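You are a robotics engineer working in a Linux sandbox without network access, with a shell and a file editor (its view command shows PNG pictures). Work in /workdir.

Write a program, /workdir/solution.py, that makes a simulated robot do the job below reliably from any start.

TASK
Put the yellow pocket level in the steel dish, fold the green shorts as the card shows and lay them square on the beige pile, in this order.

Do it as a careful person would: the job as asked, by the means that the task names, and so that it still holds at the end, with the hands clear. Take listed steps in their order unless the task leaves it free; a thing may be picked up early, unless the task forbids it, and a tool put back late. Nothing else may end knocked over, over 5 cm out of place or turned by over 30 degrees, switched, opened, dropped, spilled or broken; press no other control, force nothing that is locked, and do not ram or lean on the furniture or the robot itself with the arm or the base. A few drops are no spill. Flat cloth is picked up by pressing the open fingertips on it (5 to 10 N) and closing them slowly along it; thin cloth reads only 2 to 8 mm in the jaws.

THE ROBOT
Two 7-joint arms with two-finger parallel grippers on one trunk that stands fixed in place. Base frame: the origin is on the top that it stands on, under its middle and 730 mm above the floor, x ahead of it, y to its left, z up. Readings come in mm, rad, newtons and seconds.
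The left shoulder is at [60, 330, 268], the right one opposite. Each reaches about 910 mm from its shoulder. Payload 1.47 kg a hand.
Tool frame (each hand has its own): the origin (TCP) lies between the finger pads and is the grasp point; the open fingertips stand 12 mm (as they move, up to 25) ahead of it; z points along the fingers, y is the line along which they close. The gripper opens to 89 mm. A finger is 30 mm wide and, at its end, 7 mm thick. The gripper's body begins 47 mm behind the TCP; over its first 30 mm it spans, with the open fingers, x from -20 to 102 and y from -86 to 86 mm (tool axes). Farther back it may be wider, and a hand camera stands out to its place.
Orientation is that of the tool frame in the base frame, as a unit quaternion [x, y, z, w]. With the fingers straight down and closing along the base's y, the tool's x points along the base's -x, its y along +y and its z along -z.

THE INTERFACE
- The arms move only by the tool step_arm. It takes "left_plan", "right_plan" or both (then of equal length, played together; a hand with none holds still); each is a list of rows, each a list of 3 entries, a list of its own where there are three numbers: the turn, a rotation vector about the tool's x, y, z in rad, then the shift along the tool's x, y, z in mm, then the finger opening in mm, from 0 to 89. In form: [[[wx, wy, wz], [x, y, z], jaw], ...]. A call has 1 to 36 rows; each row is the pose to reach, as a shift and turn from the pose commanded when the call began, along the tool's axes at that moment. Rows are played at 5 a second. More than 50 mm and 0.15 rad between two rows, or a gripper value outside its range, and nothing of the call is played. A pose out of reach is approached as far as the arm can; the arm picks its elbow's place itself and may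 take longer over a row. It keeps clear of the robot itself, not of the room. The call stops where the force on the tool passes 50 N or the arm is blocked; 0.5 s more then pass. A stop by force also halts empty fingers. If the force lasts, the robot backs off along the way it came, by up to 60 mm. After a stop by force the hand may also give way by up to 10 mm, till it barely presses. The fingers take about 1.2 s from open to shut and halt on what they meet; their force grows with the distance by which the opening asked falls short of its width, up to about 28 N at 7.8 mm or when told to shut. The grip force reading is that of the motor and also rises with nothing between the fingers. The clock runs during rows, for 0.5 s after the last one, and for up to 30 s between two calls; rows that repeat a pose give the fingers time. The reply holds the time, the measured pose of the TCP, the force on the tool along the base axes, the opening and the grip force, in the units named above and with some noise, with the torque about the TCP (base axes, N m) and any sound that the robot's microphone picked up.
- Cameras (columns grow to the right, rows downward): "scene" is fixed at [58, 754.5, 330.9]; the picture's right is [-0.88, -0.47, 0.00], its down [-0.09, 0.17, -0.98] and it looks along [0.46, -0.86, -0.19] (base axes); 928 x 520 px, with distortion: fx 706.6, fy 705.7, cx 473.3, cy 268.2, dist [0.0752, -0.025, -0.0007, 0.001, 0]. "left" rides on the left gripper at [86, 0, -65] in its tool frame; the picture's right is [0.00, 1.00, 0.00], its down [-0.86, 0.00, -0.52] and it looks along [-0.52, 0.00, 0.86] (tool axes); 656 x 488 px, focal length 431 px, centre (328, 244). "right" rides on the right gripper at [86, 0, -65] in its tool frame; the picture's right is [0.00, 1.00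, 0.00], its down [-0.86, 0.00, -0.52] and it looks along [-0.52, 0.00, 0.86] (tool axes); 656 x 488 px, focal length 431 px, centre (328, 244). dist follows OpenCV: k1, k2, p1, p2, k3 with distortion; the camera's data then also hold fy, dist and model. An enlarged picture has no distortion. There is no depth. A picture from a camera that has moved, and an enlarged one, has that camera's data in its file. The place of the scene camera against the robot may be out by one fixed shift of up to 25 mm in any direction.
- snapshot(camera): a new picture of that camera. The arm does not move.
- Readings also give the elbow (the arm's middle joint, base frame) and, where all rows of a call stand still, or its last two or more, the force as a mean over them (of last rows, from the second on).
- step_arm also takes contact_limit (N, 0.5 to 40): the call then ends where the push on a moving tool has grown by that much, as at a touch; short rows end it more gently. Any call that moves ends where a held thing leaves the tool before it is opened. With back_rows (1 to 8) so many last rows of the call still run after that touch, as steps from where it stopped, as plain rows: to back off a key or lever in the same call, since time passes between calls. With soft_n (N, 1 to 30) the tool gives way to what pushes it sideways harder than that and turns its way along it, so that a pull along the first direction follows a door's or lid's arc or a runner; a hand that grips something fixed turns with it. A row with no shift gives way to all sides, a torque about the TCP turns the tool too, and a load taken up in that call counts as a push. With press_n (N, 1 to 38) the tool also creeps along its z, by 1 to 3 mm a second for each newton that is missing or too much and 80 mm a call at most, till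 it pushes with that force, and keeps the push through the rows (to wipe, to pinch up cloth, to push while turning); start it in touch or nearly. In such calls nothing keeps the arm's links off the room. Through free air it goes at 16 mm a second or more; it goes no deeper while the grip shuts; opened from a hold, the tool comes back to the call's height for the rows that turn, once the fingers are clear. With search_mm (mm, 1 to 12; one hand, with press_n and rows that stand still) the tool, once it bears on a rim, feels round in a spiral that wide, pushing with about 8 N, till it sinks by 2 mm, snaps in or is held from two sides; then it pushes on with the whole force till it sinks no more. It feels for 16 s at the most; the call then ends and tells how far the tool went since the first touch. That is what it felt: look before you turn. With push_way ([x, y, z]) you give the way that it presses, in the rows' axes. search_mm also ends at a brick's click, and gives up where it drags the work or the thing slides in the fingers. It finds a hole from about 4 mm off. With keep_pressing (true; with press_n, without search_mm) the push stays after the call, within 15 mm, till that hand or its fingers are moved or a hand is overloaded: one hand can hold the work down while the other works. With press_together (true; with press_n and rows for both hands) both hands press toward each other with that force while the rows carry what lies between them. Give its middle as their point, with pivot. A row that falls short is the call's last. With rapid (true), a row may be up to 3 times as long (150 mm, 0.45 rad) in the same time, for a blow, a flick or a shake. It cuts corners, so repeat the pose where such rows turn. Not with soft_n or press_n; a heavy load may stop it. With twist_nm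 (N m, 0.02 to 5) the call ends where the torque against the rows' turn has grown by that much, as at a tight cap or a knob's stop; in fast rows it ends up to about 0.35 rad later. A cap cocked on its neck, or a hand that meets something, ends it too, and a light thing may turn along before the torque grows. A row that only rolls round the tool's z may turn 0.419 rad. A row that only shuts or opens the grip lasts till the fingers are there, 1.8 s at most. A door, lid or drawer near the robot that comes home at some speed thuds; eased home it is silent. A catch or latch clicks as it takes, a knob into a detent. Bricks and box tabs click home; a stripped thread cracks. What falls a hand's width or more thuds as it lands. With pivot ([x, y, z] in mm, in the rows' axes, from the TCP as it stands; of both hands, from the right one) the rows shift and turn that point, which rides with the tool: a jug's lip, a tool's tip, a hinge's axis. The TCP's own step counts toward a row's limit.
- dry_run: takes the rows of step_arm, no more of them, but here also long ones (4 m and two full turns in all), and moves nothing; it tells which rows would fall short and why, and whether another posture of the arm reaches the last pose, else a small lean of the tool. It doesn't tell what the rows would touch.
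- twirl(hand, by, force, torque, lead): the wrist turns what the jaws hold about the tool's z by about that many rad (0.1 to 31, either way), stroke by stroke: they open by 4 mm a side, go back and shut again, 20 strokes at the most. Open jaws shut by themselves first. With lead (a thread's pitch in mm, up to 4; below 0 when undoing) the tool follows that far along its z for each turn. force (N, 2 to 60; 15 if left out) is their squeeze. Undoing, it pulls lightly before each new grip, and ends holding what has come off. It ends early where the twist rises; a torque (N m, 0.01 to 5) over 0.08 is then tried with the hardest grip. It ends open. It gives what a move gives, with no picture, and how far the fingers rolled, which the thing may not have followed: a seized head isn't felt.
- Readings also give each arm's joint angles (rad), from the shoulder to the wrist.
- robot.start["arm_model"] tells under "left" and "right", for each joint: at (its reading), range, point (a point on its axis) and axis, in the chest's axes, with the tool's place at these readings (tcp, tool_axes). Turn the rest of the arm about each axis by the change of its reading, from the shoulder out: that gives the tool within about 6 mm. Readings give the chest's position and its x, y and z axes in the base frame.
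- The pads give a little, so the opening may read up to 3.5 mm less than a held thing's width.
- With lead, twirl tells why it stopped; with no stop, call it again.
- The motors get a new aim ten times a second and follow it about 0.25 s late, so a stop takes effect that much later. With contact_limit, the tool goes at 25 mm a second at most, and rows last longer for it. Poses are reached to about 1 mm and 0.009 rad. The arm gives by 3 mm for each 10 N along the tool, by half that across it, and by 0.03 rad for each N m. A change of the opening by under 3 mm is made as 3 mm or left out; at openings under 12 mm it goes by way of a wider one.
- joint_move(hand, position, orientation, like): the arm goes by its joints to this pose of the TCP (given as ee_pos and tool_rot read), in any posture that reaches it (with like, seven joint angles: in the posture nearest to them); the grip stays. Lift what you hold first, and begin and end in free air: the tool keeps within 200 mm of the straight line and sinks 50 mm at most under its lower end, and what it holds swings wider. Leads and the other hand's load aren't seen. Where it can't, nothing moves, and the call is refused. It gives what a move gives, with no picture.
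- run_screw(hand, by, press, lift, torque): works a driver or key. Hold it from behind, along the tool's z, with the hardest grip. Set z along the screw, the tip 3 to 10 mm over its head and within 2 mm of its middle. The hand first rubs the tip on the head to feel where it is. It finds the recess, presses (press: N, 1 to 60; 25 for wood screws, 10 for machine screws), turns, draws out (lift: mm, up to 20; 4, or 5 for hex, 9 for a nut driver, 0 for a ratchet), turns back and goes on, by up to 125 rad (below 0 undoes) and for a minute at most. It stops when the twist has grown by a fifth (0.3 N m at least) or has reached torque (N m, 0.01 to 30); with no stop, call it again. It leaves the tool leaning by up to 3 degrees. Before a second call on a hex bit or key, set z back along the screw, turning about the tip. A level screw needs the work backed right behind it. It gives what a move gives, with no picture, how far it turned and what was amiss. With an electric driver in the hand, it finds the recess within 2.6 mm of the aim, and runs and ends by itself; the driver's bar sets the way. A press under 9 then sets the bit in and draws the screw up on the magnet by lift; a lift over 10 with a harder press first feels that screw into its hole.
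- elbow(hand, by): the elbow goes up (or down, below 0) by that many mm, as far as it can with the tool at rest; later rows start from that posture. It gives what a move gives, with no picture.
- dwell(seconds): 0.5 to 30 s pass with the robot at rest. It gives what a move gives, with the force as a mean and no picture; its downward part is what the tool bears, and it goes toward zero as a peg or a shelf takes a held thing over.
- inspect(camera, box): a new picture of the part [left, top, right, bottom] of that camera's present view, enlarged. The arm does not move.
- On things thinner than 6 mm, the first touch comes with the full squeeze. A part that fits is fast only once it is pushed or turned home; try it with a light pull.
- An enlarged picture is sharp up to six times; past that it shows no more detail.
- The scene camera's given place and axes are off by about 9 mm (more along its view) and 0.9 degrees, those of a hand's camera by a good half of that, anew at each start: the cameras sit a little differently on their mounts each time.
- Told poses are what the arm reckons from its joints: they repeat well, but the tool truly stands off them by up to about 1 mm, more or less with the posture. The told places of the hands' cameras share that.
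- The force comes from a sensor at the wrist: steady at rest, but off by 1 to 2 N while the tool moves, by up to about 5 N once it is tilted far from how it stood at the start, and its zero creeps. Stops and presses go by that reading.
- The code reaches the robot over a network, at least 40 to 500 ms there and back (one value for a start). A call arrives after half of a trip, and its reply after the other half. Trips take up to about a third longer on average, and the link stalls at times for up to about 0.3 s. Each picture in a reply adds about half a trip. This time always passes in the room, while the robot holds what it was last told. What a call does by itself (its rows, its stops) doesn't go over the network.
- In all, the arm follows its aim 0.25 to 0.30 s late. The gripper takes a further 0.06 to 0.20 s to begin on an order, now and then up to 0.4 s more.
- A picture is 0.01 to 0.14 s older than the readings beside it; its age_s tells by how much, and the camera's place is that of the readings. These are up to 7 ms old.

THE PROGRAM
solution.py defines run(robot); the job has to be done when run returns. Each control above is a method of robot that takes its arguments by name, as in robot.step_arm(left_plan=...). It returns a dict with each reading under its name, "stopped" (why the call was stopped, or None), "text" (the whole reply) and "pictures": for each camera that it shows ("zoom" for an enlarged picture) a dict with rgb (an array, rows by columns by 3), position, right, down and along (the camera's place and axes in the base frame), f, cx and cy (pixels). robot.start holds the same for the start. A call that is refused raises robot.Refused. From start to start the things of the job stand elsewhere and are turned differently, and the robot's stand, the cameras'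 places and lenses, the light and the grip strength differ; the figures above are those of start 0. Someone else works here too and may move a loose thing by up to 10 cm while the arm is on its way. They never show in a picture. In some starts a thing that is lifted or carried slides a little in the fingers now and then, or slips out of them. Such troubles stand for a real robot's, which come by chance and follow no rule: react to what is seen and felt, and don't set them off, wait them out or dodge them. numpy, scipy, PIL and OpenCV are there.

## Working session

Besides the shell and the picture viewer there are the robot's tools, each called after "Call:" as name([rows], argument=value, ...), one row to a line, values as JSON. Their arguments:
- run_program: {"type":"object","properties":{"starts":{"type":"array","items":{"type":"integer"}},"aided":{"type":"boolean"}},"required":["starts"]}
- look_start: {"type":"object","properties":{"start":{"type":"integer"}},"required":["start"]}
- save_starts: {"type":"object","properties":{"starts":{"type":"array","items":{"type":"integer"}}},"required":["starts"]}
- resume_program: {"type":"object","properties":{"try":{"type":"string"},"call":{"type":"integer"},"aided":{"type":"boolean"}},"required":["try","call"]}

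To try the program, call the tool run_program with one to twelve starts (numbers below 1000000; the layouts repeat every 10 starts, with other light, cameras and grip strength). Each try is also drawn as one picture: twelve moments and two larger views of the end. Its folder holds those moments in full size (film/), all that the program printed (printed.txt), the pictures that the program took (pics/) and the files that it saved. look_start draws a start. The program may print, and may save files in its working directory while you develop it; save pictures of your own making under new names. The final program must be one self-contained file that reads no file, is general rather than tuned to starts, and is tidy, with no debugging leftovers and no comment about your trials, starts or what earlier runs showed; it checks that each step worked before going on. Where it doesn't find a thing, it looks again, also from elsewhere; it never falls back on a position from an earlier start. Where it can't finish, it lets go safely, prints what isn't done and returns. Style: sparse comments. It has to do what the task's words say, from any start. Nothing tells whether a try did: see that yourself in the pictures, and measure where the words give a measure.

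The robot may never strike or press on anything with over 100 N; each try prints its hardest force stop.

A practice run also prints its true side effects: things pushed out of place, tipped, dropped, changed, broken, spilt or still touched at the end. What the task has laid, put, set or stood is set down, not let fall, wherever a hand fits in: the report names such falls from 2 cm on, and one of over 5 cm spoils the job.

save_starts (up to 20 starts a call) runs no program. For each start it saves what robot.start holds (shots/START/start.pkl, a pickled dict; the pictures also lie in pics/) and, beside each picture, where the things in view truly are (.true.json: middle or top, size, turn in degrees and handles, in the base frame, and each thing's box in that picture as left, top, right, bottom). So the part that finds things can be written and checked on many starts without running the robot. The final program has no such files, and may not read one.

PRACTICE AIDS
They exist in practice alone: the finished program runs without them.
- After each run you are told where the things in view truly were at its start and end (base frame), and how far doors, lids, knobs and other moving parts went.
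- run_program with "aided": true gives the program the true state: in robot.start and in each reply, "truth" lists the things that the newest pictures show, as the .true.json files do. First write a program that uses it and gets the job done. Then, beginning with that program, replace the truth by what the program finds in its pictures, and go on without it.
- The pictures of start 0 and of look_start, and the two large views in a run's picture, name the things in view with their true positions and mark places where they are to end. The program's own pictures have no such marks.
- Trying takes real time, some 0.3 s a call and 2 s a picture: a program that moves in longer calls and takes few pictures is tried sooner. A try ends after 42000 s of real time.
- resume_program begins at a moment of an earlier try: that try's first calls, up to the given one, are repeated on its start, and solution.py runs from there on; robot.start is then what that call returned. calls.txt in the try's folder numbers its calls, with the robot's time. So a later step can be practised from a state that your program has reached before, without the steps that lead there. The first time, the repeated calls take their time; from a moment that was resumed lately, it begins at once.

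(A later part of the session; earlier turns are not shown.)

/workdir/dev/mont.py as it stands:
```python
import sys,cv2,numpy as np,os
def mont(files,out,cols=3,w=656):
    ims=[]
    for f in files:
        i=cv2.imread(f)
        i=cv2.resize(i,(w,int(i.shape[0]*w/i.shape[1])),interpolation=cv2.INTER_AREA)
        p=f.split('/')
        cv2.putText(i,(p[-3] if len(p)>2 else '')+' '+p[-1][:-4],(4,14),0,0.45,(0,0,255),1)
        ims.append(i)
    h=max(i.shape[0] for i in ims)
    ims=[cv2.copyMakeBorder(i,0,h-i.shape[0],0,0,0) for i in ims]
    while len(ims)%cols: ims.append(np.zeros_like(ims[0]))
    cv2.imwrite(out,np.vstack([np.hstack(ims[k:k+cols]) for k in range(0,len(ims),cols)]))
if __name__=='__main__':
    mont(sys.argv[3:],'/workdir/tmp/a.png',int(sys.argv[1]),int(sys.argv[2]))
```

Call:
run_program(starts=[6,16,26,36,46,56,66,76,86,96,106,116], aided=true)

```text
start 6: the program ran to its end; ended at 126 s after 72 calls; force stops 0; side effects: work shorts is still touched; picture: runs/007_start6/film.png
truly, at the start (base frame, mm): yellow pocket level middle [276.0, -66.0, 16.0], turned -144.0 degrees; steel dish top [323.0, -267.0, 4.0], turned -109.0 degrees; green work shorts middle [302.0, 158.0, 27.0], its own corners (two of the hem, then the upper outer ends) [[271.0, 183.0, 1.0], [240.0, 81.0, 1.0], [432.0, 109.0, 2.0], [342.0, 224.0, 1.0]], the middle of its top edge [396.0, 256.0, 1.0], 24% lying open; steel dish middle [323.0, -267.0, 10.0], turned -109.0 degrees
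truly, at the end (base frame, mm): yellow pocket level middle [322.0, -266.0, 13.0], turned 161.0 degrees; steel dish top [323.0, -267.0, 4.0], turned -109.0 degrees; green work shorts middle [289.0, 174.0, 20.0], its own corners (two of the hem, then the upper outer ends) [[89.0, 225.0, 1.0], [66.0, 161.0, 2.0], [487.0, 144.0, 3.0], [508.0, 182.0, 2.0]], the middle of its top edge [380.0, 150.0, 1.0], 31% lying open; steel dish middle [323.0, -267.0, 10.0], turned -109.0 degrees

start 16: the program ran to its end; ended at 47 s after 26 calls; force stops 0; side effects: work shorts is still touched; picture: runs/007_start16/film.png
truly, at the start (base frame, mm): yellow pocket level middle [276.0, -66.0, 16.0], turned -144.0 degrees; steel dish top [323.0, -267.0, 4.0], turned -109.0 degrees; green work shorts middle [302.0, 158.0, 27.0], its own corners (two of the hem, then the upper outer ends) [[271.0, 183.0, 1.0], [240.0, 81.0, 1.0], [432.0, 109.0, 2.0], [342.0, 224.0, 1.0]], the middle of its top edge [396.0, 256.0, 1.0], 24% lying open; steel dish middle [323.0, -267.0, 10.0], turned -109.0 degrees; folding card middle [570.0, 542.0, 130.0], turned -92.0 degrees
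truly, at the end (base frame, mm): yellow pocket level middle [323.0, -267.0, 20.0], turned 161.0 degrees; steel dish top [323.0, -267.0, 4.0], turned -109.0 degrees; green work shorts middle [396.0, 136.0, 350.0], its own corners (two of the hem, then the upper outer ends) [[329.0, 156.0, 56.0], [383.0, 87.0, 197.0], [387.0, 139.0, 611.0], [409.0, 62.0, 363.0]], the middle of its top edge [359.0, 71.0, 431.0], 11% lying open

start 26: the program ran to its end; ended at 122 s after 63 calls; force stops 1, the hardest at 74 N; side effects: pressed on wall util north with the arm or base; picture: runs/007_start26/film.png
truly, at the start (base frame, mm): yellow pocket level middle [276.0, -66.0, 16.0], turned -144.0 degrees; steel dish top [323.0, -267.0, 4.0], turned -109.0 degrees; green work shorts middle [302.0, 158.0, 27.0], its own corners (two of the hem, then the upper outer ends) [[271.0, 183.0, 1.0], [240.0, 81.0, 1.0], [432.0, 109.0, 2.0], [342.0, 224.0, 1.0]], the middle of its top edge [396.0, 256.0, 1.0], 24% lying open; steel dish middle [323.0, -267.0, 10.0], turned -109.0 degrees; folding card middle [570.0, 542.0, 130.0], turned -92.0 degrees
truly, at the end (base frame, mm): yellow pocket level middle [323.0, -267.0, 13.0], turned 161.0 degrees; steel dish top [323.0, -267.0, 4.0], turned -109.0 degrees; green work shorts middle [429.0, 92.0, 17.0], its own corners (two of the hem, then the upper outer ends) [[267.0, 241.0, 8.0], [194.0, 39.0, 2.0], [495.0, 93.0, 15.0], [521.0, 110.0, 14.0]], the middle of its top edge [431.0, 82.0, 1.0], 45% lying open; steel dish middle [323.0, -267.0, 10.0], turned -109.0 degrees

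start 36: the program ran to its end; ended at 132 s after 68 calls; force stops 0; side effects: none; picture: runs/007_start36/film.png
truly, at the start (base frame, mm): yellow pocket level middle [276.0, -66.0, 16.0], turned -144.0 degrees; steel dish top [323.0, -267.0, 4.0], turned -109.0 degrees; green work shorts middle [302.0, 158.0, 27.0], its own corners (two of the hem, then the upper outer ends) [[271.0, 183.0, 1.0], [240.0, 81.0, 1.0], [432.0, 109.0, 2.0], [342.0, 224.0, 1.0]], the middle of its top edge [396.0, 256.0, 1.0], 24% lying open; steel dish middle [323.0, -267.0, 10.0], turned -109.0 degrees
truly, at the end (base frame, mm): yellow pocket level middle [324.0, -266.0, 13.0], turned 161.0 degrees; steel dish top [323.0, -267.0, 4.0], turned -109.0 degrees; green work shorts middle [175.0, 32.0, 24.0], its own corners (two of the hem, then the upper outer ends) [[243.0, 131.0, 4.0], [164.0, 16.0, 1.0], [338.0, -51.0, 3.0], [211.0, 21.0, 2.0]], the middle of its top edge [203.0, -20.0, 1.0], 27% lying open; steel dish middle [323.0, -267.0, 10.0], turned -109.0 degrees

start 46: the program ran to its end; ended at 105 s after 54 calls; force stops 0; side effects: work shorts is still touched; picture: runs/007_start46/film.png
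truly, at the start (base frame, mm): yellow pocket level middle [276.0, -66.0, 16.0], turned -144.0 degrees; steel dish top [323.0, -267.0, 4.0], turned -109.0 degrees; green work shorts middle [302.0, 158.0, 27.0], its own corners (two of the hem, then the upper outer ends) [[271.0, 183.0, 1.0], [240.0, 81.0, 1.0], [432.0, 109.0, 2.0], [342.0, 224.0, 1.0]], the middle of its top edge [396.0, 256.0, 1.0], 24% lying open; steel dish middle [323.0, -267.0, 10.0], turned -109.0 degrees; folding card middle [570.0, 542.0, 130.0], turned -92.0 degrees
truly, at the end (base frame, mm): yellow pocket level middle [324.0, -267.0, 20.0], turned 161.0 degrees; steel dish top [323.0, -267.0, 4.0], turned -109.0 degrees; green work shorts middle [319.0, 204.0, 15.0], its own corners (two of the hem, then the upper outer ends) [[261.0, 228.0, 2.0], [119.0, 271.0, 8.0], [502.0, 209.0, 19.0], [518.0, 200.0, 2.0]], the middle of its top edge [478.0, 81.0, 14.0], 35% lying open; steel dish middle [323.0, -267.0, 10.0], turned -109.0 degrees

start 56: the program ran to its end; ended at 105 s after 59 calls; force stops 0; side effects: none; picture: runs/007_start56/film.png
truly, at the start (base frame, mm): yellow pocket level middle [276.0, -66.0, 16.0], turned -144.0 degrees; steel dish top [323.0, -267.0, 4.0], turned -109.0 degrees; green work shorts middle [302.0, 158.0, 27.0], its own corners (two of the hem, then the upper outer ends) [[271.0, 183.0, 1.0], [240.0, 81.0, 1.0], [432.0, 109.0, 2.0], [342.0, 224.0, 1.0]], the middle of its top edge [396.0, 256.0, 1.0], 24% lying open; folding card middle [570.0, 542.0, 130.0], turned -92.0 degrees; steel dish middle [323.0, -267.0, 10.0], turned -109.0 degrees
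truly, at the end (base frame, mm): yellow pocket level middle [324.0, -268.0, 20.0], turned 161.0 degrees; steel dish top [323.0, -267.0, 4.0], turned -109.0 degrees; green work shorts middle [523.0, 45.0, 20.0], its own corners (two of the hem, then the upper outer ends) [[524.0, 100.0, 52.0], [403.0, 150.0, 4.0], [563.0, -171.0, 1.0], [479.0, -7.0, 2.0]], the middle of its top edge [416.0, -38.0, 10.0], 31% lying open; steel dish middle [323.0, -267.0, 10.0], turned -109.0 degrees

start 66: the program ran to its end; ended at 104 s after 52 calls; force stops 0; side effects: none; picture: runs/007_start66/film.png
truly, at the start (base frame, mm): yellow pocket level middle [276.0, -66.0, 16.0], turned -144.0 degrees; steel dish top [323.0, -267.0, 4.0], turned -109.0 degrees; green work shorts middle [302.0, 158.0, 27.0], its own corners (two of the hem, then the upper outer ends) [[271.0, 183.0, 1.0], [240.0, 81.0, 1.0], [432.0, 109.0, 2.0], [342.0, 224.0, 1.0]], the middle of its top edge [396.0, 256.0, 1.0], 24% lying open; steel dish middle [323.0, -267.0, 10.0], turned -109.0 degrees
truly, at the end (base frame, mm): yellow pocket level middle [322.0, -267.0, 20.0], turned 161.0 degrees; steel dish top [323.0, -267.0, 4.0], turned -109.0 degrees; green work shorts middle [363.0, 127.0, 20.0], its own corners (two of the hem, then the upper outer ends) [[575.0, 122.0, 1.0], [537.0, 88.0, 4.0], [156.0, 74.0, 7.0], [181.0, 225.0, 19.0]], the middle of its top edge [290.0, 92.0, 55.0], 30% lying open; steel dish middle [323.0, -267.0, 10.0], turned -109.0 degrees

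start 76: the program ran to its end; ended at 108 s after 58 calls; force stops 0; side effects: none; picture: runs/007_start76/film.png
truly, at the start (base frame, mm): yellow pocket level middle [276.0, -66.0, 16.0], turned -144.0 degrees; steel dish top [323.0, -267.0, 4.0], turned -109.0 degrees; green work shorts middle [302.0, 158.0, 27.0], its own corners (two of the hem, then the upper outer ends) [[271.0, 183.0, 1.0], [240.0, 81.0, 1.0], [432.0, 109.0, 2.0], [342.0, 224.0, 1.0]], the middle of its top edge [396.0, 256.0, 1.0], 24% lying open; steel dish middle [323.0, -267.0, 10.0], turned -109.0 degrees; folding card middle [570.0, 542.0, 130.0], turned -92.0 degrees
truly, at the end (base frame, mm): yellow pocket level middle [323.0, -267.0, 20.0], turned 161.0 degrees; steel dish top [323.0, -267.0, 4.0], turned -109.0 degrees; green work shorts middle [439.0, 208.0, 19.0], its own corners (two of the hem, then the upper outer ends) [[594.0, 287.0, 1.0], [306.0, 126.0, 7.0], [479.0, 263.0, 7.0], [483.0, 172.0, 1.0]], the middle of its top edge [562.0, 318.0, 16.0], 36% lying open; steel dish middle [323.0, -267.0, 10.0], turned -109.0 degrees

start 86: the program ran to its end; ended at 104 s after 53 calls; force stops 0; side effects: none; picture: runs/007_start86/film.png
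truly, at the start (base frame, mm): yellow pocket level middle [276.0, -66.0, 16.0], turned -144.0 degrees; green work shorts middle [302.0, 158.0, 27.0], its own corners (two of the hem, then the upper outer ends) [[271.0, 183.0, 1.0], [240.0, 81.0, 1.0], [432.0, 109.0, 2.0], [342.0, 224.0, 1.0]], the middle of its top edge [396.0, 256.0, 1.0], 24% lying open; steel dish middle [323.0, -267.0, 10.0], turned -109.0 degrees
truly, at the end (base frame, mm): yellow pocket level middle [324.0, -267.0, 20.0], turned 161.0 degrees; steel dish top [323.0, -267.0, 4.0], turned -109.0 degrees; green work shorts middle [322.0, -19.0, 14.0], its own corners (two of the hem, then the upper outer ends) [[557.0, 94.0, 17.0], [538.0, 45.0, 3.0], [199.0, 2.0, 2.0], [303.0, 29.0, 25.0]], the middle of its top edge [285.0, -92.0, 37.0], 39% lying open; steel dish middle [323.0, -267.0, 10.0], turned -109.0 degrees

start 96: the program ran to its end; ended at 117 s after 59 calls; force stops 0; side effects: none; picture: runs/007_start96/film.png
truly, at the start (base frame, mm): yellow pocket level middle [276.0, -66.0, 16.0], turned -144.0 degrees; steel dish top [323.0, -267.0, 4.0], turned -109.0 degrees; green work shorts middle [302.0, 158.0, 27.0], its own corners (two of the hem, then the upper outer ends) [[271.0, 183.0, 1.0], [240.0, 81.0, 1.0], [432.0, 109.0, 2.0], [342.0, 224.0, 1.0]], the middle of its top edge [396.0, 256.0, 1.0], 24% lying open; steel dish middle [323.0, -267.0, 10.0], turned -109.0 degrees; folding card middle [570.0, 542.0, 130.0], turned -92.0 degrees
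truly, at the end (base frame, mm): yellow pocket level middle [324.0, -266.0, 20.0], turned 161.0 degrees; steel dish top [323.0, -267.0, 4.0], turned -109.0 degrees; green work shorts middle [409.0, -135.0, 22.0], its own corners (two of the hem, then the upper outer ends) [[367.0, 58.0, 2.0], [408.0, -289.0, 2.0], [208.0, -149.0, 9.0], [505.0, -102.0, 77.0]], the middle of its top edge [389.0, -152.0, 50.0], 30% lying open; steel dish middle [323.0, -267.0, 10.0], turned -109.0 degrees

start 106: the program ran to its end; ended at 105 s after 53 calls; force stops 0; side effects: none; picture: runs/007_start106/film.png
truly, at the start (base frame, mm): yellow pocket level middle [276.0, -66.0, 16.0], turned -144.0 degrees; steel dish top [323.0, -267.0, 4.0], turned -109.0 degrees; green work shorts middle [302.0, 158.0, 27.0], its own corners (two of the hem, then the upper outer ends) [[271.0, 183.0, 1.0], [240.0, 81.0, 1.0], [432.0, 109.0, 2.0], [342.0, 224.0, 1.0]], the middle of its top edge [396.0, 256.0, 1.0], 24% lying open; folding card middle [570.0, 542.0, 130.0], turned -92.0 degrees; steel dish middle [323.0, -267.0, 10.0], turned -109.0 degrees
truly, at the end (base frame, mm): yellow pocket level middle [324.0, -266.0, 20.0], turned 161.0 degrees; steel dish top [323.0, -267.0, 4.0], turned -109.0 degrees; green work shorts middle [337.0, 158.0, 19.0], its own corners (two of the hem, then the upper outer ends) [[393.0, 239.0, 3.0], [480.0, 215.0, 27.0], [235.0, 112.0, 46.0], [283.0, 179.0, 27.0]], the middle of its top edge [286.0, 87.0, 11.0], 22% lying open; steel dish middle [323.0, -267.0, 10.0], turned -109.0 degrees

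start 116: the program ran to its end; ended at 71 s after 49 calls; force stops 1, the hardest at 66 N; side effects: none; picture: runs/007_start116/film.png
truly, at the start (base frame, mm): yellow pocket level middle [276.0, -66.0, 16.0], turned -144.0 degrees; steel dish top [323.0, -267.0, 4.0], turned -109.0 degrees; green work shorts middle [302.0, 158.0, 27.0], its own corners (two of the hem, then the upper outer ends) [[271.0, 183.0, 1.0], [240.0, 81.0, 1.0], [432.0, 109.0, 2.0], [342.0, 224.0, 1.0]], the middle of its top edge [396.0, 256.0, 1.0], 24% lying open; steel dish middle [323.0, -267.0, 10.0], turned -109.0 degrees; folding card middle [570.0, 542.0, 130.0], turned -92.0 degrees
truly, at the end (base frame, mm): yellow pocket level middle [323.0, -268.0, 20.0], turned 162.0 degrees; steel dish top [323.0, -267.0, 4.0], turned -109.0 degrees; green work shorts middle [568.0, -36.0, 25.0], its own corners (two of the hem, then the upper outer ends) [[575.0, 155.0, 2.0], [548.0, 4.0, 1.0], [468.0, -191.0, 2.0], [496.0, -86.0, 2.0]], the middle of its top edge [441.0, -13.0, 26.0], 28% lying open; steel dish middle [323.0, -267.0, 10.0], turned -109.0 degrees
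```

```bash
cd /workdir/runs; S="6 16 26 36 46 56 66 76 86 96 106 116"; for s in $S; do echo "== $s $(head -1 007_start$s/log.txt) $(grep -o 'real=[0-9]*' 007_start$s/log.txt | tail -1) gaps: $(grep -E '^(pinched|up2|up3)' 007_start$s/log.txt | grep -oE 'gap [0-9.]+' | tr -d 'gap' | tr '\n' ' ') $(grep -E '^w ' 007_start$s/log.txt | tail -1 | cut -c1-6) open $(grep -oE 'open [0-9.]+' 007_start$s/log.txt | tr -d 'open' | tr '\n' ' ')"; grep -A1 -E "!!|stopped|refused" 007_start$s/log.txt | grep -vE '^--' | sed -E 's/ t=.*//; s/; the commanded.*//' | cut -c1-110 | tr '\n' ' '; echo; done; python3 /workdir/dev/mont.py 4 480 $(for s in $S; do ls 007_start$s/m3.png 2>/dev/null || ls 007_start$s/film/11*; done)
```

```text
== 6 variant 0 0 0 1 2 real=2259 gaps:  88.8  8.4  3.1  3.1  2.7  3.1  7.1  8.0  6.7  7.6   open  0.24  0.29  0.19  0.76  0.31 
   stopped: stopped in row 4 (right hand): the held thing left the tool level placed    stopped: stopped in row 4 (right hand): the held thing left the tool level placed    stopped: stopped in row 20 (left hand): the arm was blocked (hand on something outside) laid2    !! right hand : row 8 (row 8: the arm is stretched; short by 15.0 mm and 0.0 rad) up3    !! right hand : row 1 (row 1: the arm is stretched; short by 25.0 mm and 0.0 rad) laid3    !! right hand : row 4 (row 4: the arm is stretched; short by 40.0 mm and 0.0 rad) free 
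== 16 variant 1 1 1 1 1 real=420 gaps:  88.8  8.4   open  0.24  0.13 
   !! right hand : row 17 (row 17: the arm is stretched; short by 32.0 mm and 0.105 rad) up    !! right hand : row 1 (row 1: the arm is stretched; short by 22.0 mm and 0.122 rad) laid    refused it found no way there; nothing moved 
== 26 variant 2 0 2 1 3 real=2369 gaps:  88.8  3.1  4.5  3.1  4.5  3.1  7.6  7.6  3.9  3.9   open  0.24  0.26  0.18  0.52  0.45 
   stopped: stopped in row 4 (right hand): the held thing left the tool level placed    stopped: stopped in row 20 (right hand): the force on the tool passed its limit at 74 N (the readings are f laid2    !! left hand : row 5 (row 5: the arm is stretched; short by 11.0 mm and 0.0 rad) free 
== 36 variant 3 1 0 2 2 real=2796 gaps:  88.8  3.7  3.0  0.0  2.2  0.0  14.1  5.5  11.1  5.2  w 335  open  0.24  0.13  0.14  0.2  0.27 
   stopped: stopped in row 4 (right hand): the held thing left the tool level placed    !! right hand : row 17 (row 17: the arm is stretched; short by 29.0 mm and 0.105 rad) up    !! right hand : row 1 (row 1: the arm is stretched; short by 24.0 mm and 0.122 rad) laid    !! right hand : row 1 (row 1: the arm is stretched; short by 39.0 mm and 0.0 rad) up2    !! left hand : row 1 (row 1: the arm would meet the robot's body; short by 7.0 mm and 0.0 rad) w 335    !! left hand : row 1 (row 1: the arm would meet the robot's body; short by 24.0 mm and 0.122 rad)    !! left hand : row 6 (row 6: joint 2, 7 at its end ; short by 104.0 mm and 0.0 rad)    !! left hand : row 1 (row 1: joint 2, 7 at its end ; short by 44.0 mm and 0.0 rad) laid2 
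== 46 variant 4 0 1 2 1 real=2420 gaps:  88.8  3.1  3.1  3.1  3.1  3.1  5.6  5.9  w 275  open  0.24  0.28  0.16  0.62  0.35 
   !! right hand : row 3 (row 3: the arm is stretched; short by 18.0 mm and 0.087 rad)    !! right hand : row 4 (row 4: the arm is stretched; short by 15.0 mm and 0.0 rad)    stopped: stopped in row 4 (left hand): the arm was blocked (hand on something outside) laid2    !! left hand : row 16 (row 16: the arm would meet the robot's body; short by 17.0 mm and 0.0 rad) laid3    !! right hand : row 7 (row 7: the arm is stretched; short by 23.0 mm and 0.0 rad) free 
== 56 variant 5 1 2 2 2 real=1964 gaps:  88.8  11.1  0.0  0.0  0.0  0.0  6.3  0.0  3.6  0.0  w 335  open  0.24  0.12  0.38  0.38  0.31 
   !! right hand : row 17 (row 17: the arm is stretched; short by 32.0 mm and 0.105 rad) up    !! right hand : row 1 (row 1: the arm is stretched; short by 22.0 mm and 0.122 rad) laid    !! right hand : row 1 (row 1: the arm is stretched; short by 39.0 mm and 0.0 rad) up2    !! left hand : row 12 (row 12: the arm would meet the other arm; short by 8.0 mm and 0.035 rad) w 275    !! left hand : row 1 (row 1: the arm would meet the other arm; short by 27.0 mm and 0.122 rad)    !! right hand : row 1 (row 1: the arm would meet the other arm; short by 8.0 mm and 0.052 rad) w 295    !! left hand : row 1 (row 1: the arm would meet the other arm; short by 28.0 mm and 0.122 rad) w 315    !! left hand : row 4 (row 4: the arm would meet the other arm; short by 7.0 mm and 0.035 rad) w 335    !! left hand : row 1 (row 1: the arm would meet the other arm; short by 89.0 mm and 0.332 rad) shook    !! right hand : row 5 (row 5: the arm is stretched; short by 7.0 mm and 0.035 rad)    stopped: stopped in row 4 (left hand): the arm was blocked (hand on something outside) laid2    !!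 left hand : row 9 (row 9: the arm is stretched; short by 34.0 mm and 0.0 rad)    !! right hand : row 9 (row 9: the arm would meet the other arm; short by 25.0 mm and 0.0 rad) free    refused it found no way there; nothing moved    refused it found no way there; nothing moved    T  c [523.0, 45.0, 20.0] own [[524.0, 100.0, 52.0], [403.0, 150.0, 4.0], [563.0, -171.0, 1.0], [479.0, -7.0 
== 66 variant 6 0 0 3 2 real=2235 gaps:  88.7  4.4  2.7  4.4  2.7  4.4  8.2  3.1  8.2  3.1   open  0.24  0.28  0.21  0.72  0.3 
   !! right hand : row 9 (row 9: the arm is stretched; short by 27.0 mm and 0.0 rad) up3    !! right hand : row 1 (row 1: the arm is stretched; short by 29.0 mm and 0.0 rad) laid3    !! right hand : row 4 (row 4: the arm is stretched; short by 41.0 mm and 0.0 rad) free 
== 76 variant 7 1 1 3 3 real=2114 gaps:  88.8  4.8  3.6  0.0  3.6  0.0  w 335  open  0.24  0.12  0.13  0.36 
   stopped: stopped in row 4 (right hand): the held thing left the tool level placed    !! right hand : row 16 (row 16: the arm is stretched; short by 31.0 mm and 0.105 rad) up    !! right hand : row 1 (row 1: the arm is stretched; short by 23.0 mm and 0.122 rad) laid    !! right hand : row 1 (row 1: the arm is stretched; short by 39.0 mm and 0.0 rad) up2    !! left hand : row 23 (row 23: the arm would meet the robot's body; short by 10.0 mm and 0.0 rad) laid2    refused it found no way there; nothing moved 
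== 86 variant 8 0 2 3 2 real=2538 gaps:  88.9  3.6  6.8  3.6  6.0  3.6  8.3  6.5  7.5  6.5   open  0.24  0.26  0.16  0.56  0.39 

== 96 variant 9 1 0 4 2 real=2170 gaps:  88.9  8.3  1.3  3.1  0.0  3.1  w 335  open  0.24  0.13  0.2  0.3 
   !! right hand : row 17 (row 17: the arm is stretched; short by 35.0 mm and 0.122 rad) up    !! right hand : row 1 (row 1: the arm is stretched; short by 23.0 mm and 0.122 rad) laid    !! right hand : row 1 (row 1: the arm is stretched; short by 39.0 mm and 0.0 rad) up2    !! left hand : row 4 (row 4: the arm would meet the robot's body; short by 11.0 mm and 0.0 rad) laid2    refused it found no way there; nothing moved 
== 106 variant 10 0 1 4 1 real=2429 gaps:  88.8  3.6  3.2  3.6  3.2  3.6  8.4  6.8   open  0.24  0.24  0.13  0.48  0.22 
   !! right hand : row 1 (row 1: the arm can't take that pose from this posture; short by 0.0 mm and 0.052 rad free    !! right hand : row 9 (row 9: the arm is stretched; short by 28.0 mm and 0.0 rad) free 
== 116 variant 11 1 2 4 2 real=593 gaps:  88.9  3.3  0.0  0.0  0.0  0.0  w 335  open  0.24  0.13  0.28  0.28 
   !! right hand : row 17 (row 17: the arm is stretched; short by 26.0 mm and 0.087 rad) up    !! right hand : row 1 (row 1: the arm is stretched; short by 25.0 mm and 0.122 rad) laid    stopped: stopped in row 4 (left hand): the force on the tool passed its limit at 66 N (the readings are fro low    !! right hand : row 1 (row 1: the arm is stretched; short by 39.0 mm and 0.0 rad) up2    !! left hand : row 4 (row 4: the arm would meet the robot's body; short by 11.0 mm and 0.0 rad) laid2    refused it found no way there; nothing moved 
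```

View /workdir/tmp/a.png

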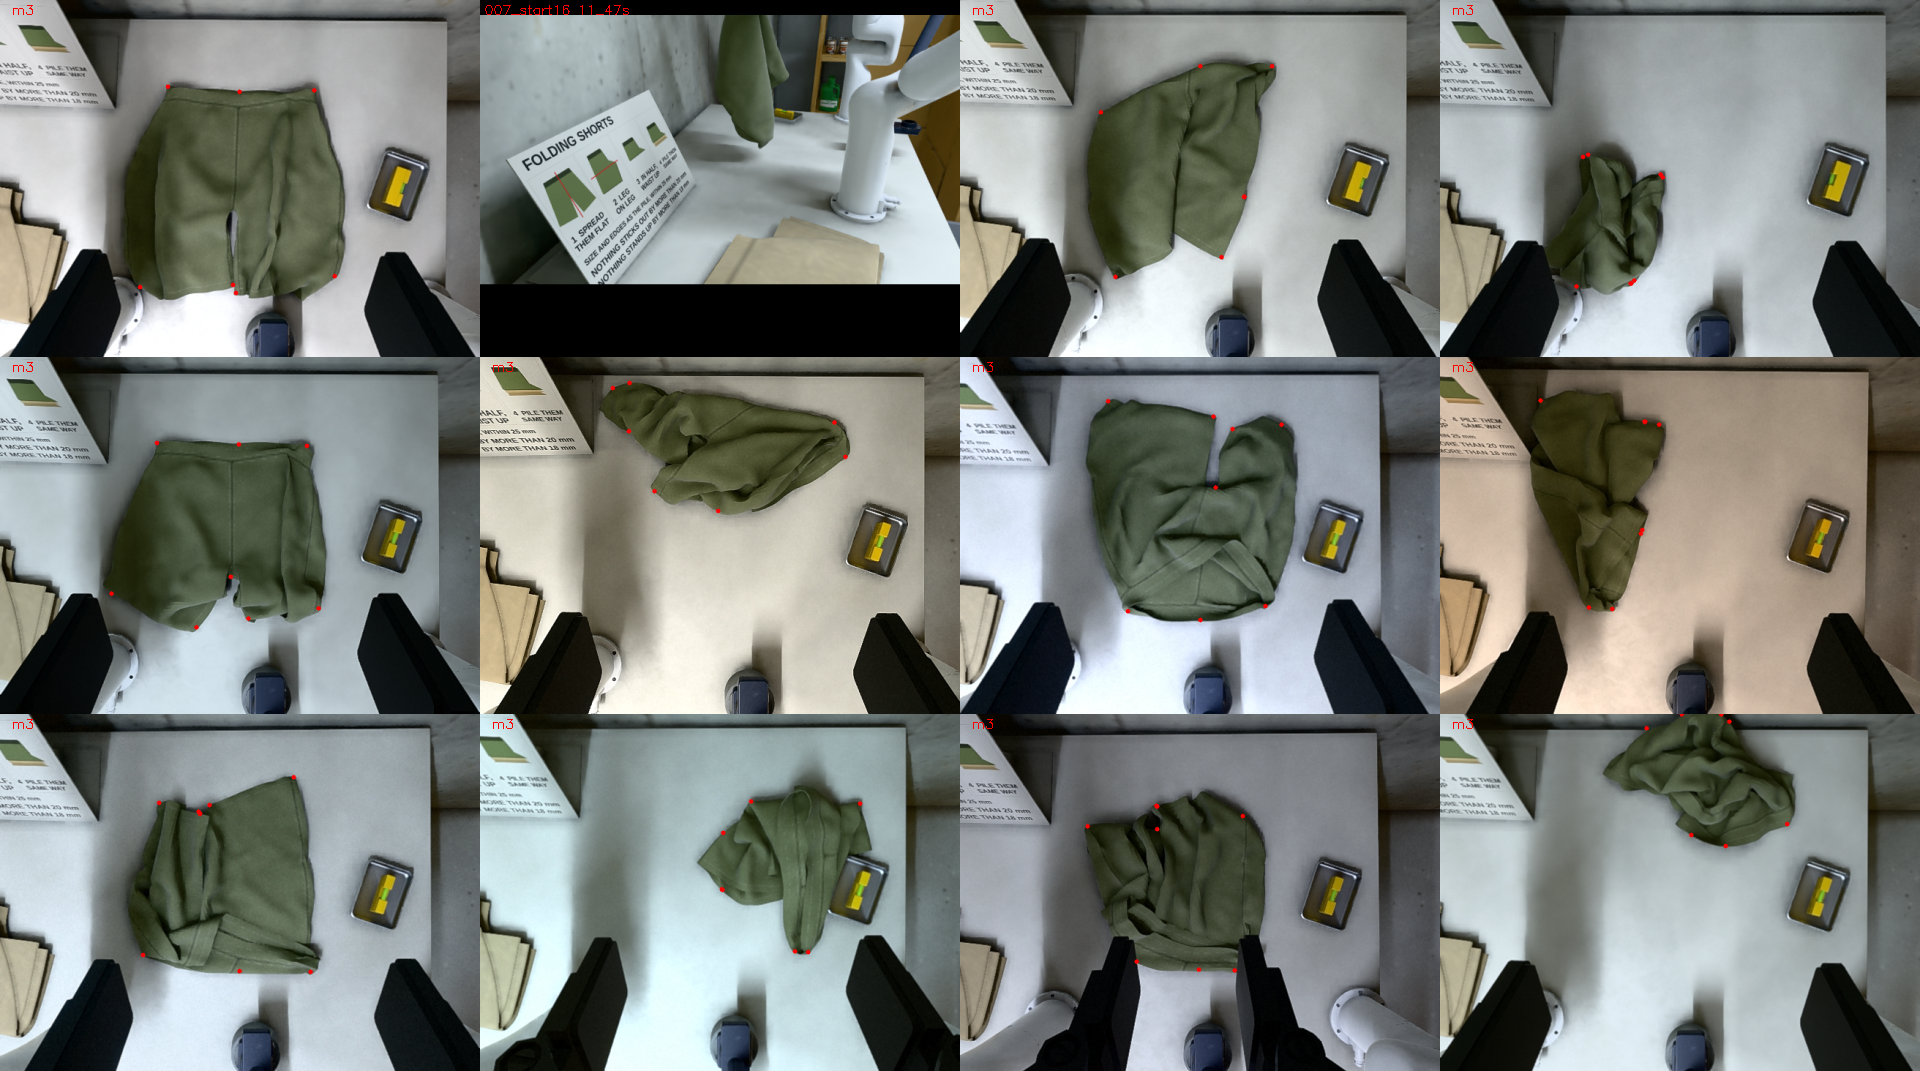

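```bash
cd /workdir; ls; ls dev runs | head -100; wc -l dev/*.py
```

```text
__pycache__
dev
pics
runs
shots
solution.py
start0
tmp
dev:
base0.py
base1.py
col.py
devlib.py
e1.py
e2.py
e3.py
e4.py
e5.py
model.py
mont.py
ortho.py
v1.py
variants.py
vis0.py

runs:
002_start9
003_start9
004_start2
004_start3
004_start6
004_start7
004_start9
005_start1
005_start2
005_start3
005_start4
005_start5
005_start6
005_start7
005_start9
007_start106
007_start116
007_start16
007_start26
007_start36
007_start46
007_start56
007_start6
007_start66
007_start76
007_start86
007_start96
  208 dev/base0.py
  216 dev/base1.py
   20 dev/col.py
   55 dev/devlib.py
   18 dev/e1.py
   25 dev/e2.py
   41 dev/e3.py
   58 dev/e4.py
  131 dev/e5.py
    1 dev/model.py
   15 dev/mont.py
   23 dev/ortho.py
   15 dev/v1.py
    4 dev/variants.py
   36 dev/vis0.py
  866 total
```

```bash
cd /workdir/dev; cat base1.py; cat vis0.py; cat devlib.py
```

```text
import time, pickle
import cv2
import numpy as np
from scipy.optimize import least_squares
from scipy.spatial.transform import Rotation as Rot

np.set_printoptions(precision=1, suppress=True, linewidth=200)
HANDS = ("left", "right")
OTHER = {"left": "right", "right": "left"}
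SIDE = {"left": 1.0, "right": -1.0}
CAMERA_AT = np.array([86.0, 0.0, -65.0])
CAMERA_TILT = 31.15


def turn(axis, deg):
    return Rot.from_euler(axis, deg, degrees=True).as_matrix()


def tool(heading, tilt=0.0, roll=0.0):
    """Fingers down with the camera on the `heading` side; `tilt` swings the fingertips toward that side."""
    return turn("z", heading) @ np.diag([1.0, -1.0, -1.0]) @ turn("y", tilt) @ turn("x", roll)


def wrap(deg):
    return (deg + 180.0) % 360.0 - 180.0


def unit(v):
    v = np.asarray(v, float)
    return v / (np.linalg.norm(v) + 1e-12)


def angle(v):
    return float(np.degrees(np.arctan2(v[1], v[0])))


def way(deg):
    return np.array([np.cos(np.radians(deg)), np.sin(np.radians(deg))])


def at(xy, z):
    return np.array([xy[0], xy[1], z], float)


class Chain:
    def __init__(self, start, hand):
        m = start["arm_model"][hand]
        chest = np.array(start["chest position"], float)
        self.side = SIDE[hand]
        self.q0 = np.array(m["at"])
        self.range = np.array(m["range"])
        self.points = np.array(m["point"]) + chest
        self.axes = np.array([unit(a) for a in m["axis"]])
        self.tcp = np.array(m["tcp"]) + chest
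        self.frame = Rot.from_matrix(np.array(m["tool_axes"]).T).as_matrix()
        self.shoulder = self.points[0]

    def forward(self, q):
        R, t = np.eye(3), np.zeros(3)
        turns = Rot.from_rotvec(self.axes * (q - self.q0)[:, None]).as_matrix()
        for Rj, p in zip(turns, self.points):
            t = t + R @ (p - Rj @ p)
            R = R @ Rj
        return R @ self.tcp + t, R @ self.frame

    def bearing(self, p):
        return angle(np.asarray(p)[:2] - self.shoulder[:2])

    def posture(self, p, R):
        """An elbow-up posture for a pose, and by how many mm it misses."""
        bearing = self.bearing(p - 200 * R[:, 2])
        level = Rot.align_vectors([[0, 0, -1.0]], [R[:, 2]])[0].as_matrix() @ R
        spin = wrap(angle(level[:, 0]) - bearing)
        rest = np.array([-self.side * np.radians(bearing), 0.0, 0.0, 1.2, 0.0, 1.2, self.side * np.radians(spin)])
        lo, hi = self.range[:, 0] + 0.06, self.range[:, 1] - 0.06
        rest = np.clip(rest, lo + 0.01, hi - 0.01)
        pull = np.array([0.5, 0.02, 1.0, 0.02, 0.1, 0.02, 0.05])

        def miss(q):
            tp, tR = self.forward(q)
            return np.r_[tp - p, 300 * Rot.from_matrix(tR.T @ R).as_rotvec(), pull * (q - rest)]

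        fit = least_squares(miss, rest, bounds=(lo, hi), max_nfev=60)
        return fit.x, float(np.linalg.norm(fit.fun[:6]))


class View:
    def __init__(self, pic):
        self.rgb = np.asarray(pic["rgb"])
        self.pos = np.array(pic["position"], float)
        self.R = np.array([pic["right"], pic["down"], pic["along"]], float)
        self.f, self.c = float(pic["f"]), np.array([pic["cx"], pic["cy"]], float) - 0.5

    def pixel(self, pts):
        q = (np.asarray(pts, float) - self.pos) @ self.R.T
        return q[..., :2] / np.maximum(q[..., 2:], 1e-3) * self.f + self.c

    def ray(self, px):
        d = (np.asarray(px, float) - self.c) / self.f
        return np.concatenate([d, np.ones_like(d[..., :1])], -1) @ self.R

    def on_level(self, px, z=0.0):
        d = self.ray(px)
        return self.pos + d * (z - self.pos[2]) / d[..., 2:]


class Arms:
    def __init__(self, robot):
        self.robot = robot
        self.last = robot.start
        self.chain = {h: Chain(robot.start if "arm_model" in robot.start else MODEL, h) for h in HANDS}
        self.jaw = {h: float(np.clip(self.last[h + "_finger_gap"], 0, 89)) for h in HANDS}
        for h in HANDS:
            if self.jaw[h] < 12: self.jaw[h] = 0
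            if self.jaw[h] > 87: self.jaw[h] = 89

        self.cmd = {h: self.measured(h) for h in HANDS}

    def measured(self, h):
        return np.array(self.last[h + "_ee_pos"], float), Rot.from_quat(self.last[h + "_tool_rot"]).as_matrix()

    def pos(self, h):
        return self.cmd[h][0].copy()

    def rot(self, h):
        return self.cmd[h][1]

    def gap(self, h):
        return self.last[h + "_finger_gap"]

    def force(self, h):
        return np.array(self.last[h + "_force"], float)

    def rows(self, h, poses):
        p0, R0 = self.pos(h), self.rot(h)
        return [[Rot.from_matrix(R0.T @ R).as_rotvec().tolist(), (R0.T @ (p - p0)).tolist(), float(j)] for p, R, j in poses]

    def play(self, plans, **kw):
        n = max(len(v) for v in plans.values())
        plans = {h: list(v) + [v[-1]] * (n - len(v)) for h, v in plans.items()}
        for i in range(0, n, 36):
            self.last = self.robot.step_arm(**{h + "_plan": self.rows(h, v[i:i + 36]) for h, v in plans.items()}, **kw)
            short = "out of reach" in self.last["text"]
            for h, v in plans.items():
                p, R, self.jaw[h] = v[i:i + 36][-1]
                self.cmd[h] = self.measured(h) if short or self.last["stopped"] or "press_n" in kw else (np.array(p, float), R)
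            for l in self.last["text"].split("\n"):
                if "reach" in l or "sound" in l: print("   !!", l.replace("out of reach, approached as far as the arm can", "").replace("(1 is at the shoulder)", ""))
            if self.last["stopped"]:
                print("   stopped:", self.last["stopped"])
                break
        return self.last

    def path(self, ways, step=45.0, swing=0.13, hold=0):
        """ways: hand -> list of (position, rotation, jaw); None keeps."""
        cur = {h: (self.pos(h), self.rot(h), self.jaw[h]) for h in ways}
        out = {h: [] for h in ways}
        for k in range(max(len(w) for w in ways.values())):
            nxt = {}
            for h, w in ways.items():
                g = w[k] if k < len(w) else (None, None, None)
                g = tuple(g) + (None,) * (3 - len(g))
                nxt[h] = tuple(c if v is None else np.array(v, float) for c, v in zip(cur[h], g))
            rv = {h: Rot.from_matrix(cur[h][1].T @ nxt[h][1]).as_rotvec() for h in ways}
            n = max(1, *(int(np.ceil(max(np.linalg.norm(nxt[h][0] - cur[h][0]) / step, np.linalg.norm(rv[h]) / swing))) for h in ways))
            for h in ways:
                for t in np.arange(1, n + 1) / n:
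                    out[h].append((cur[h][0] + t * (nxt[h][0] - cur[h][0]), cur[h][1] @ Rot.from_rotvec(t * rv[h]).as_matrix(), float(cur[h][2] + t * (nxt[h][2] - cur[h][2]))))
            cur = nxt
        for h in ways:
            out[h] += [out[h][-1]] * hold
        return out

    def go(self, ways, step=45.0, swing=0.13, hold=0, **kw):
        return self.play(self.path(ways, step, swing, hold), **kw)

    def to(self, h, p=None, R=None, jaw=None, **kw):
        return self.go({h: [(p, R, jaw)]}, **kw)

    def jump(self, h, p, R):
        p = np.array(p, float)
        q, miss = self.chain[h].posture(p, R)
        if miss > 3: print("   jump miss", miss)
        try:
            self.last = self.robot.joint_move(hand=h, position=p.tolist(), orientation=Rot.from_matrix(R).as_quat().tolist(), like=q.tolist())
        except self.robot.Refused as e:
            print("   refused", e)
            return False
        self.cmd[h] = self.measured(h)
        return True

    def look(self, cam):
        r = self.robot.snapshot(camera=cam)
        self.truth = r.get("truth")
        return View(r["pictures"][cam])

    def aim(self, eye, target, up=(0, 0, 1.0)):
        """Tool pose that puts the hand camera at eye, looking at target, on the `up` side of the hand."""
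        along = unit(np.array(target, float) - eye)
        top = unit(np.array(up, float) - along * (along @ np.array(up, float)))
        R = np.array([top, np.cross(along, top), along]).T @ turn("y", CAMERA_TILT)
        return np.array(eye, float) - R @ CAMERA_AT, R

    def show(self, tag=""):
        print(tag, "t=%.1f real=%.0f" % (self.last["time_s"], time.time() - T0), *["| %s %s gap %.1f F %s" % (h[0], self.measured(h)[0].round().astype(int).tolist(), self.gap(h), self.force(h).round(1).tolist()) for h in HANDS])

    def joints(self):
        print("   q", self.last["left_joint angles"], self.last["right_joint angles"])


def thing(truth, name):
    for t in truth or []:
        if name in t["name"]:
            return t

T0 = time.time()

def chroma(rgb):
    im = cv2.GaussianBlur(rgb.astype(np.float32), (0, 0), 1.0) + 6
    a, b, v = np.log(im[..., 0] / im[..., 1]), np.log(im[..., 2] / im[..., 1]), im.mean(-1)
    plain = (np.abs(a) < 0.25) & (np.abs(b) < 0.25) & (v < 250)
    plain &= v > np.percentile(v[plain], 60)
    return a - np.median(a[plain]), b - np.median(b[plain]), v / np.median(v[plain])


def green_of(view):
    a, b, v = chroma(view.rgb)
    return (-a - 0.4 * b > 0.1) & (a < -0.005) & (b < -0.09) & ((v > 0.2) | (b < -0.3))


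def outline(view, z=6.0, near_to=None):
    m = cv2.morphologyEx(green_of(view).astype(np.uint8), cv2.MORPH_OPEN, np.ones((3, 3)))
    c = max(cv2.findContours(m, cv2.RETR_EXTERNAL, cv2.CHAIN_APPROX_NONE)[0], key=cv2.contourArea)[:, 0]
    P = view.on_level(c, z)[:, :2]
    s = np.r_[0, np.cumsum(np.linalg.norm(np.diff(np.vstack([P, P[:1]]), axis=0), axis=1))]
    t = np.arange(0, s[-1], 2.0)
    P = np.stack([np.interp(t, s, np.r_[P[:, k], P[0, k]]) for k in (0, 1)], 1)
    return P if cv2.contourArea(P.astype(np.float32), True) > 0 else P[::-1]


def bends(P, k=12):
    a, b = P - np.roll(P, k, 0), np.roll(P, -k, 0) - P
    return np.degrees(np.arctan2(a[:, 0] * b[:, 1] - a[:, 1] * b[:, 0], (a * b).sum(1)))


def corner_near(P, q, toward, r=70):
    t = bends(P)
    i = int(np.argmax(np.where(np.linalg.norm(P - q, axis=1) < r, t, -999)))
    n = len(P)
    opts = [(unit(P[(i + s * 30) % n] - P[i]), s) for s in (1, -1)]
    d, s = max(opts, key=lambda o: o[0] @ unit(toward - P[i]))
    return P[i], d, s * np.array([-d[1], d[0]])
LAY = [(326,-117),(303,218),(338,153),(294,156),(293,217),(339,148),(302,158),(361,179),(338,-16),(316,119)]

def layout(robot):
    c = np.array(thing(robot.start["truth"], "green")["centre"][:2])
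    return int(np.argmin(np.linalg.norm(np.array(LAY) - c, axis=1)))

def tr(A, tag=""):
    g = thing(A.last.get("truth") or A.truth, "green")
    print("   T", tag, "c", g["centre"], "own", g["own_corners"], "neck", g["neck"], "top", g["top_z"], "open", g["lies_open"])
    return g

def tip(jaw):
    return 25 - 13 * (jaw / 89.0) ** 2

def pinch(A, grips, jaw=60, press=7, rows=6):
    """grips: hand -> (xy, R). Hands are already above."""
    A.go({h: [(at(xy, tip(jaw) + 8), R, jaw)] for h, (xy, R) in grips.items()}, step=40); A.show("low")
    plans = {h: [(A.pos(h), A.rot(h), j) for j in [jaw] * 2 + list(np.linspace(jaw, 0, rows + 1)[1:]) + [0]] for h in grips}
    A.play(plans, press_n=press); A.show("pinched")

def top_look(A, h, xy, z=560):
    b = A.chain[h].bearing(xy)
    p, R = A.aim(at(xy, z), at(xy, 0), at(way(b), 0))
    A.jump(h, p, R)
    return A.look(h)

import builtins
_log = open("log.txt", "w")
def print(*a):
    builtins.print(*a, file=_log, flush=True)

def near(A, h, xy, heading, period=180):
    """The equivalent heading that is nearest to the arm's bearing."""
    b = A.chain[h].bearing(xy)
    return b + (heading - b + period / 2) % period - period / 2

def level_aided(A, truth):
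    lv, dish = thing(truth, "level"), thing(truth, "dish")
    p = np.array(lv["centre"][:2]); d = np.array((dish.get("top") or dish["centre"])[:2])
    R = tool(near(A, "right", p, lv["yaw"]))
    if not A.jump("right", at(p, 200), R):
        R = tool(near(A, "right", p, lv["yaw"]) + 180); A.jump("right", at(p, 200), R)
    A.look("right"); lv = thing(A.truth, "level"); p = np.array(lv["centre"][:2])
    A.go({"right": [(at(p, 80), R, 45), (at(p, 31), R, 45)]}, hold=1)
    A.to("right", jaw=8); A.show("level")
    A.to("right", at(p, 200))
    R = tool(near(A, "right", d, dish["yaw"] + 90))
    A.jump("right", at(d, 200), R)
    A.go({"right": [(at(d, 60),), (at(d, 36),)]}, hold=1)
    A.to("right", jaw=35); A.to("right", at(d, 200), jaw=60); A.show("level placed")

def quick_pinch(A, grips, jaw=60, sink=1.0, rows=6):
    ways = {h: [(at(xy, tip(jaw) + 20), R, jaw)] + [(at(xy, tip(jaw) - sink), R, jaw)] * 2 for h, (xy, R) in grips.items()}
    A.go(ways); A.show("low")
    A.go({h: [(at(xy, tip(j) - sink), R, j) for j in list(np.linspace(jaw, 0, rows + 1)[1:]) + [0]] for h, (xy, R) in grips.items()}); A.show("pinched")
```

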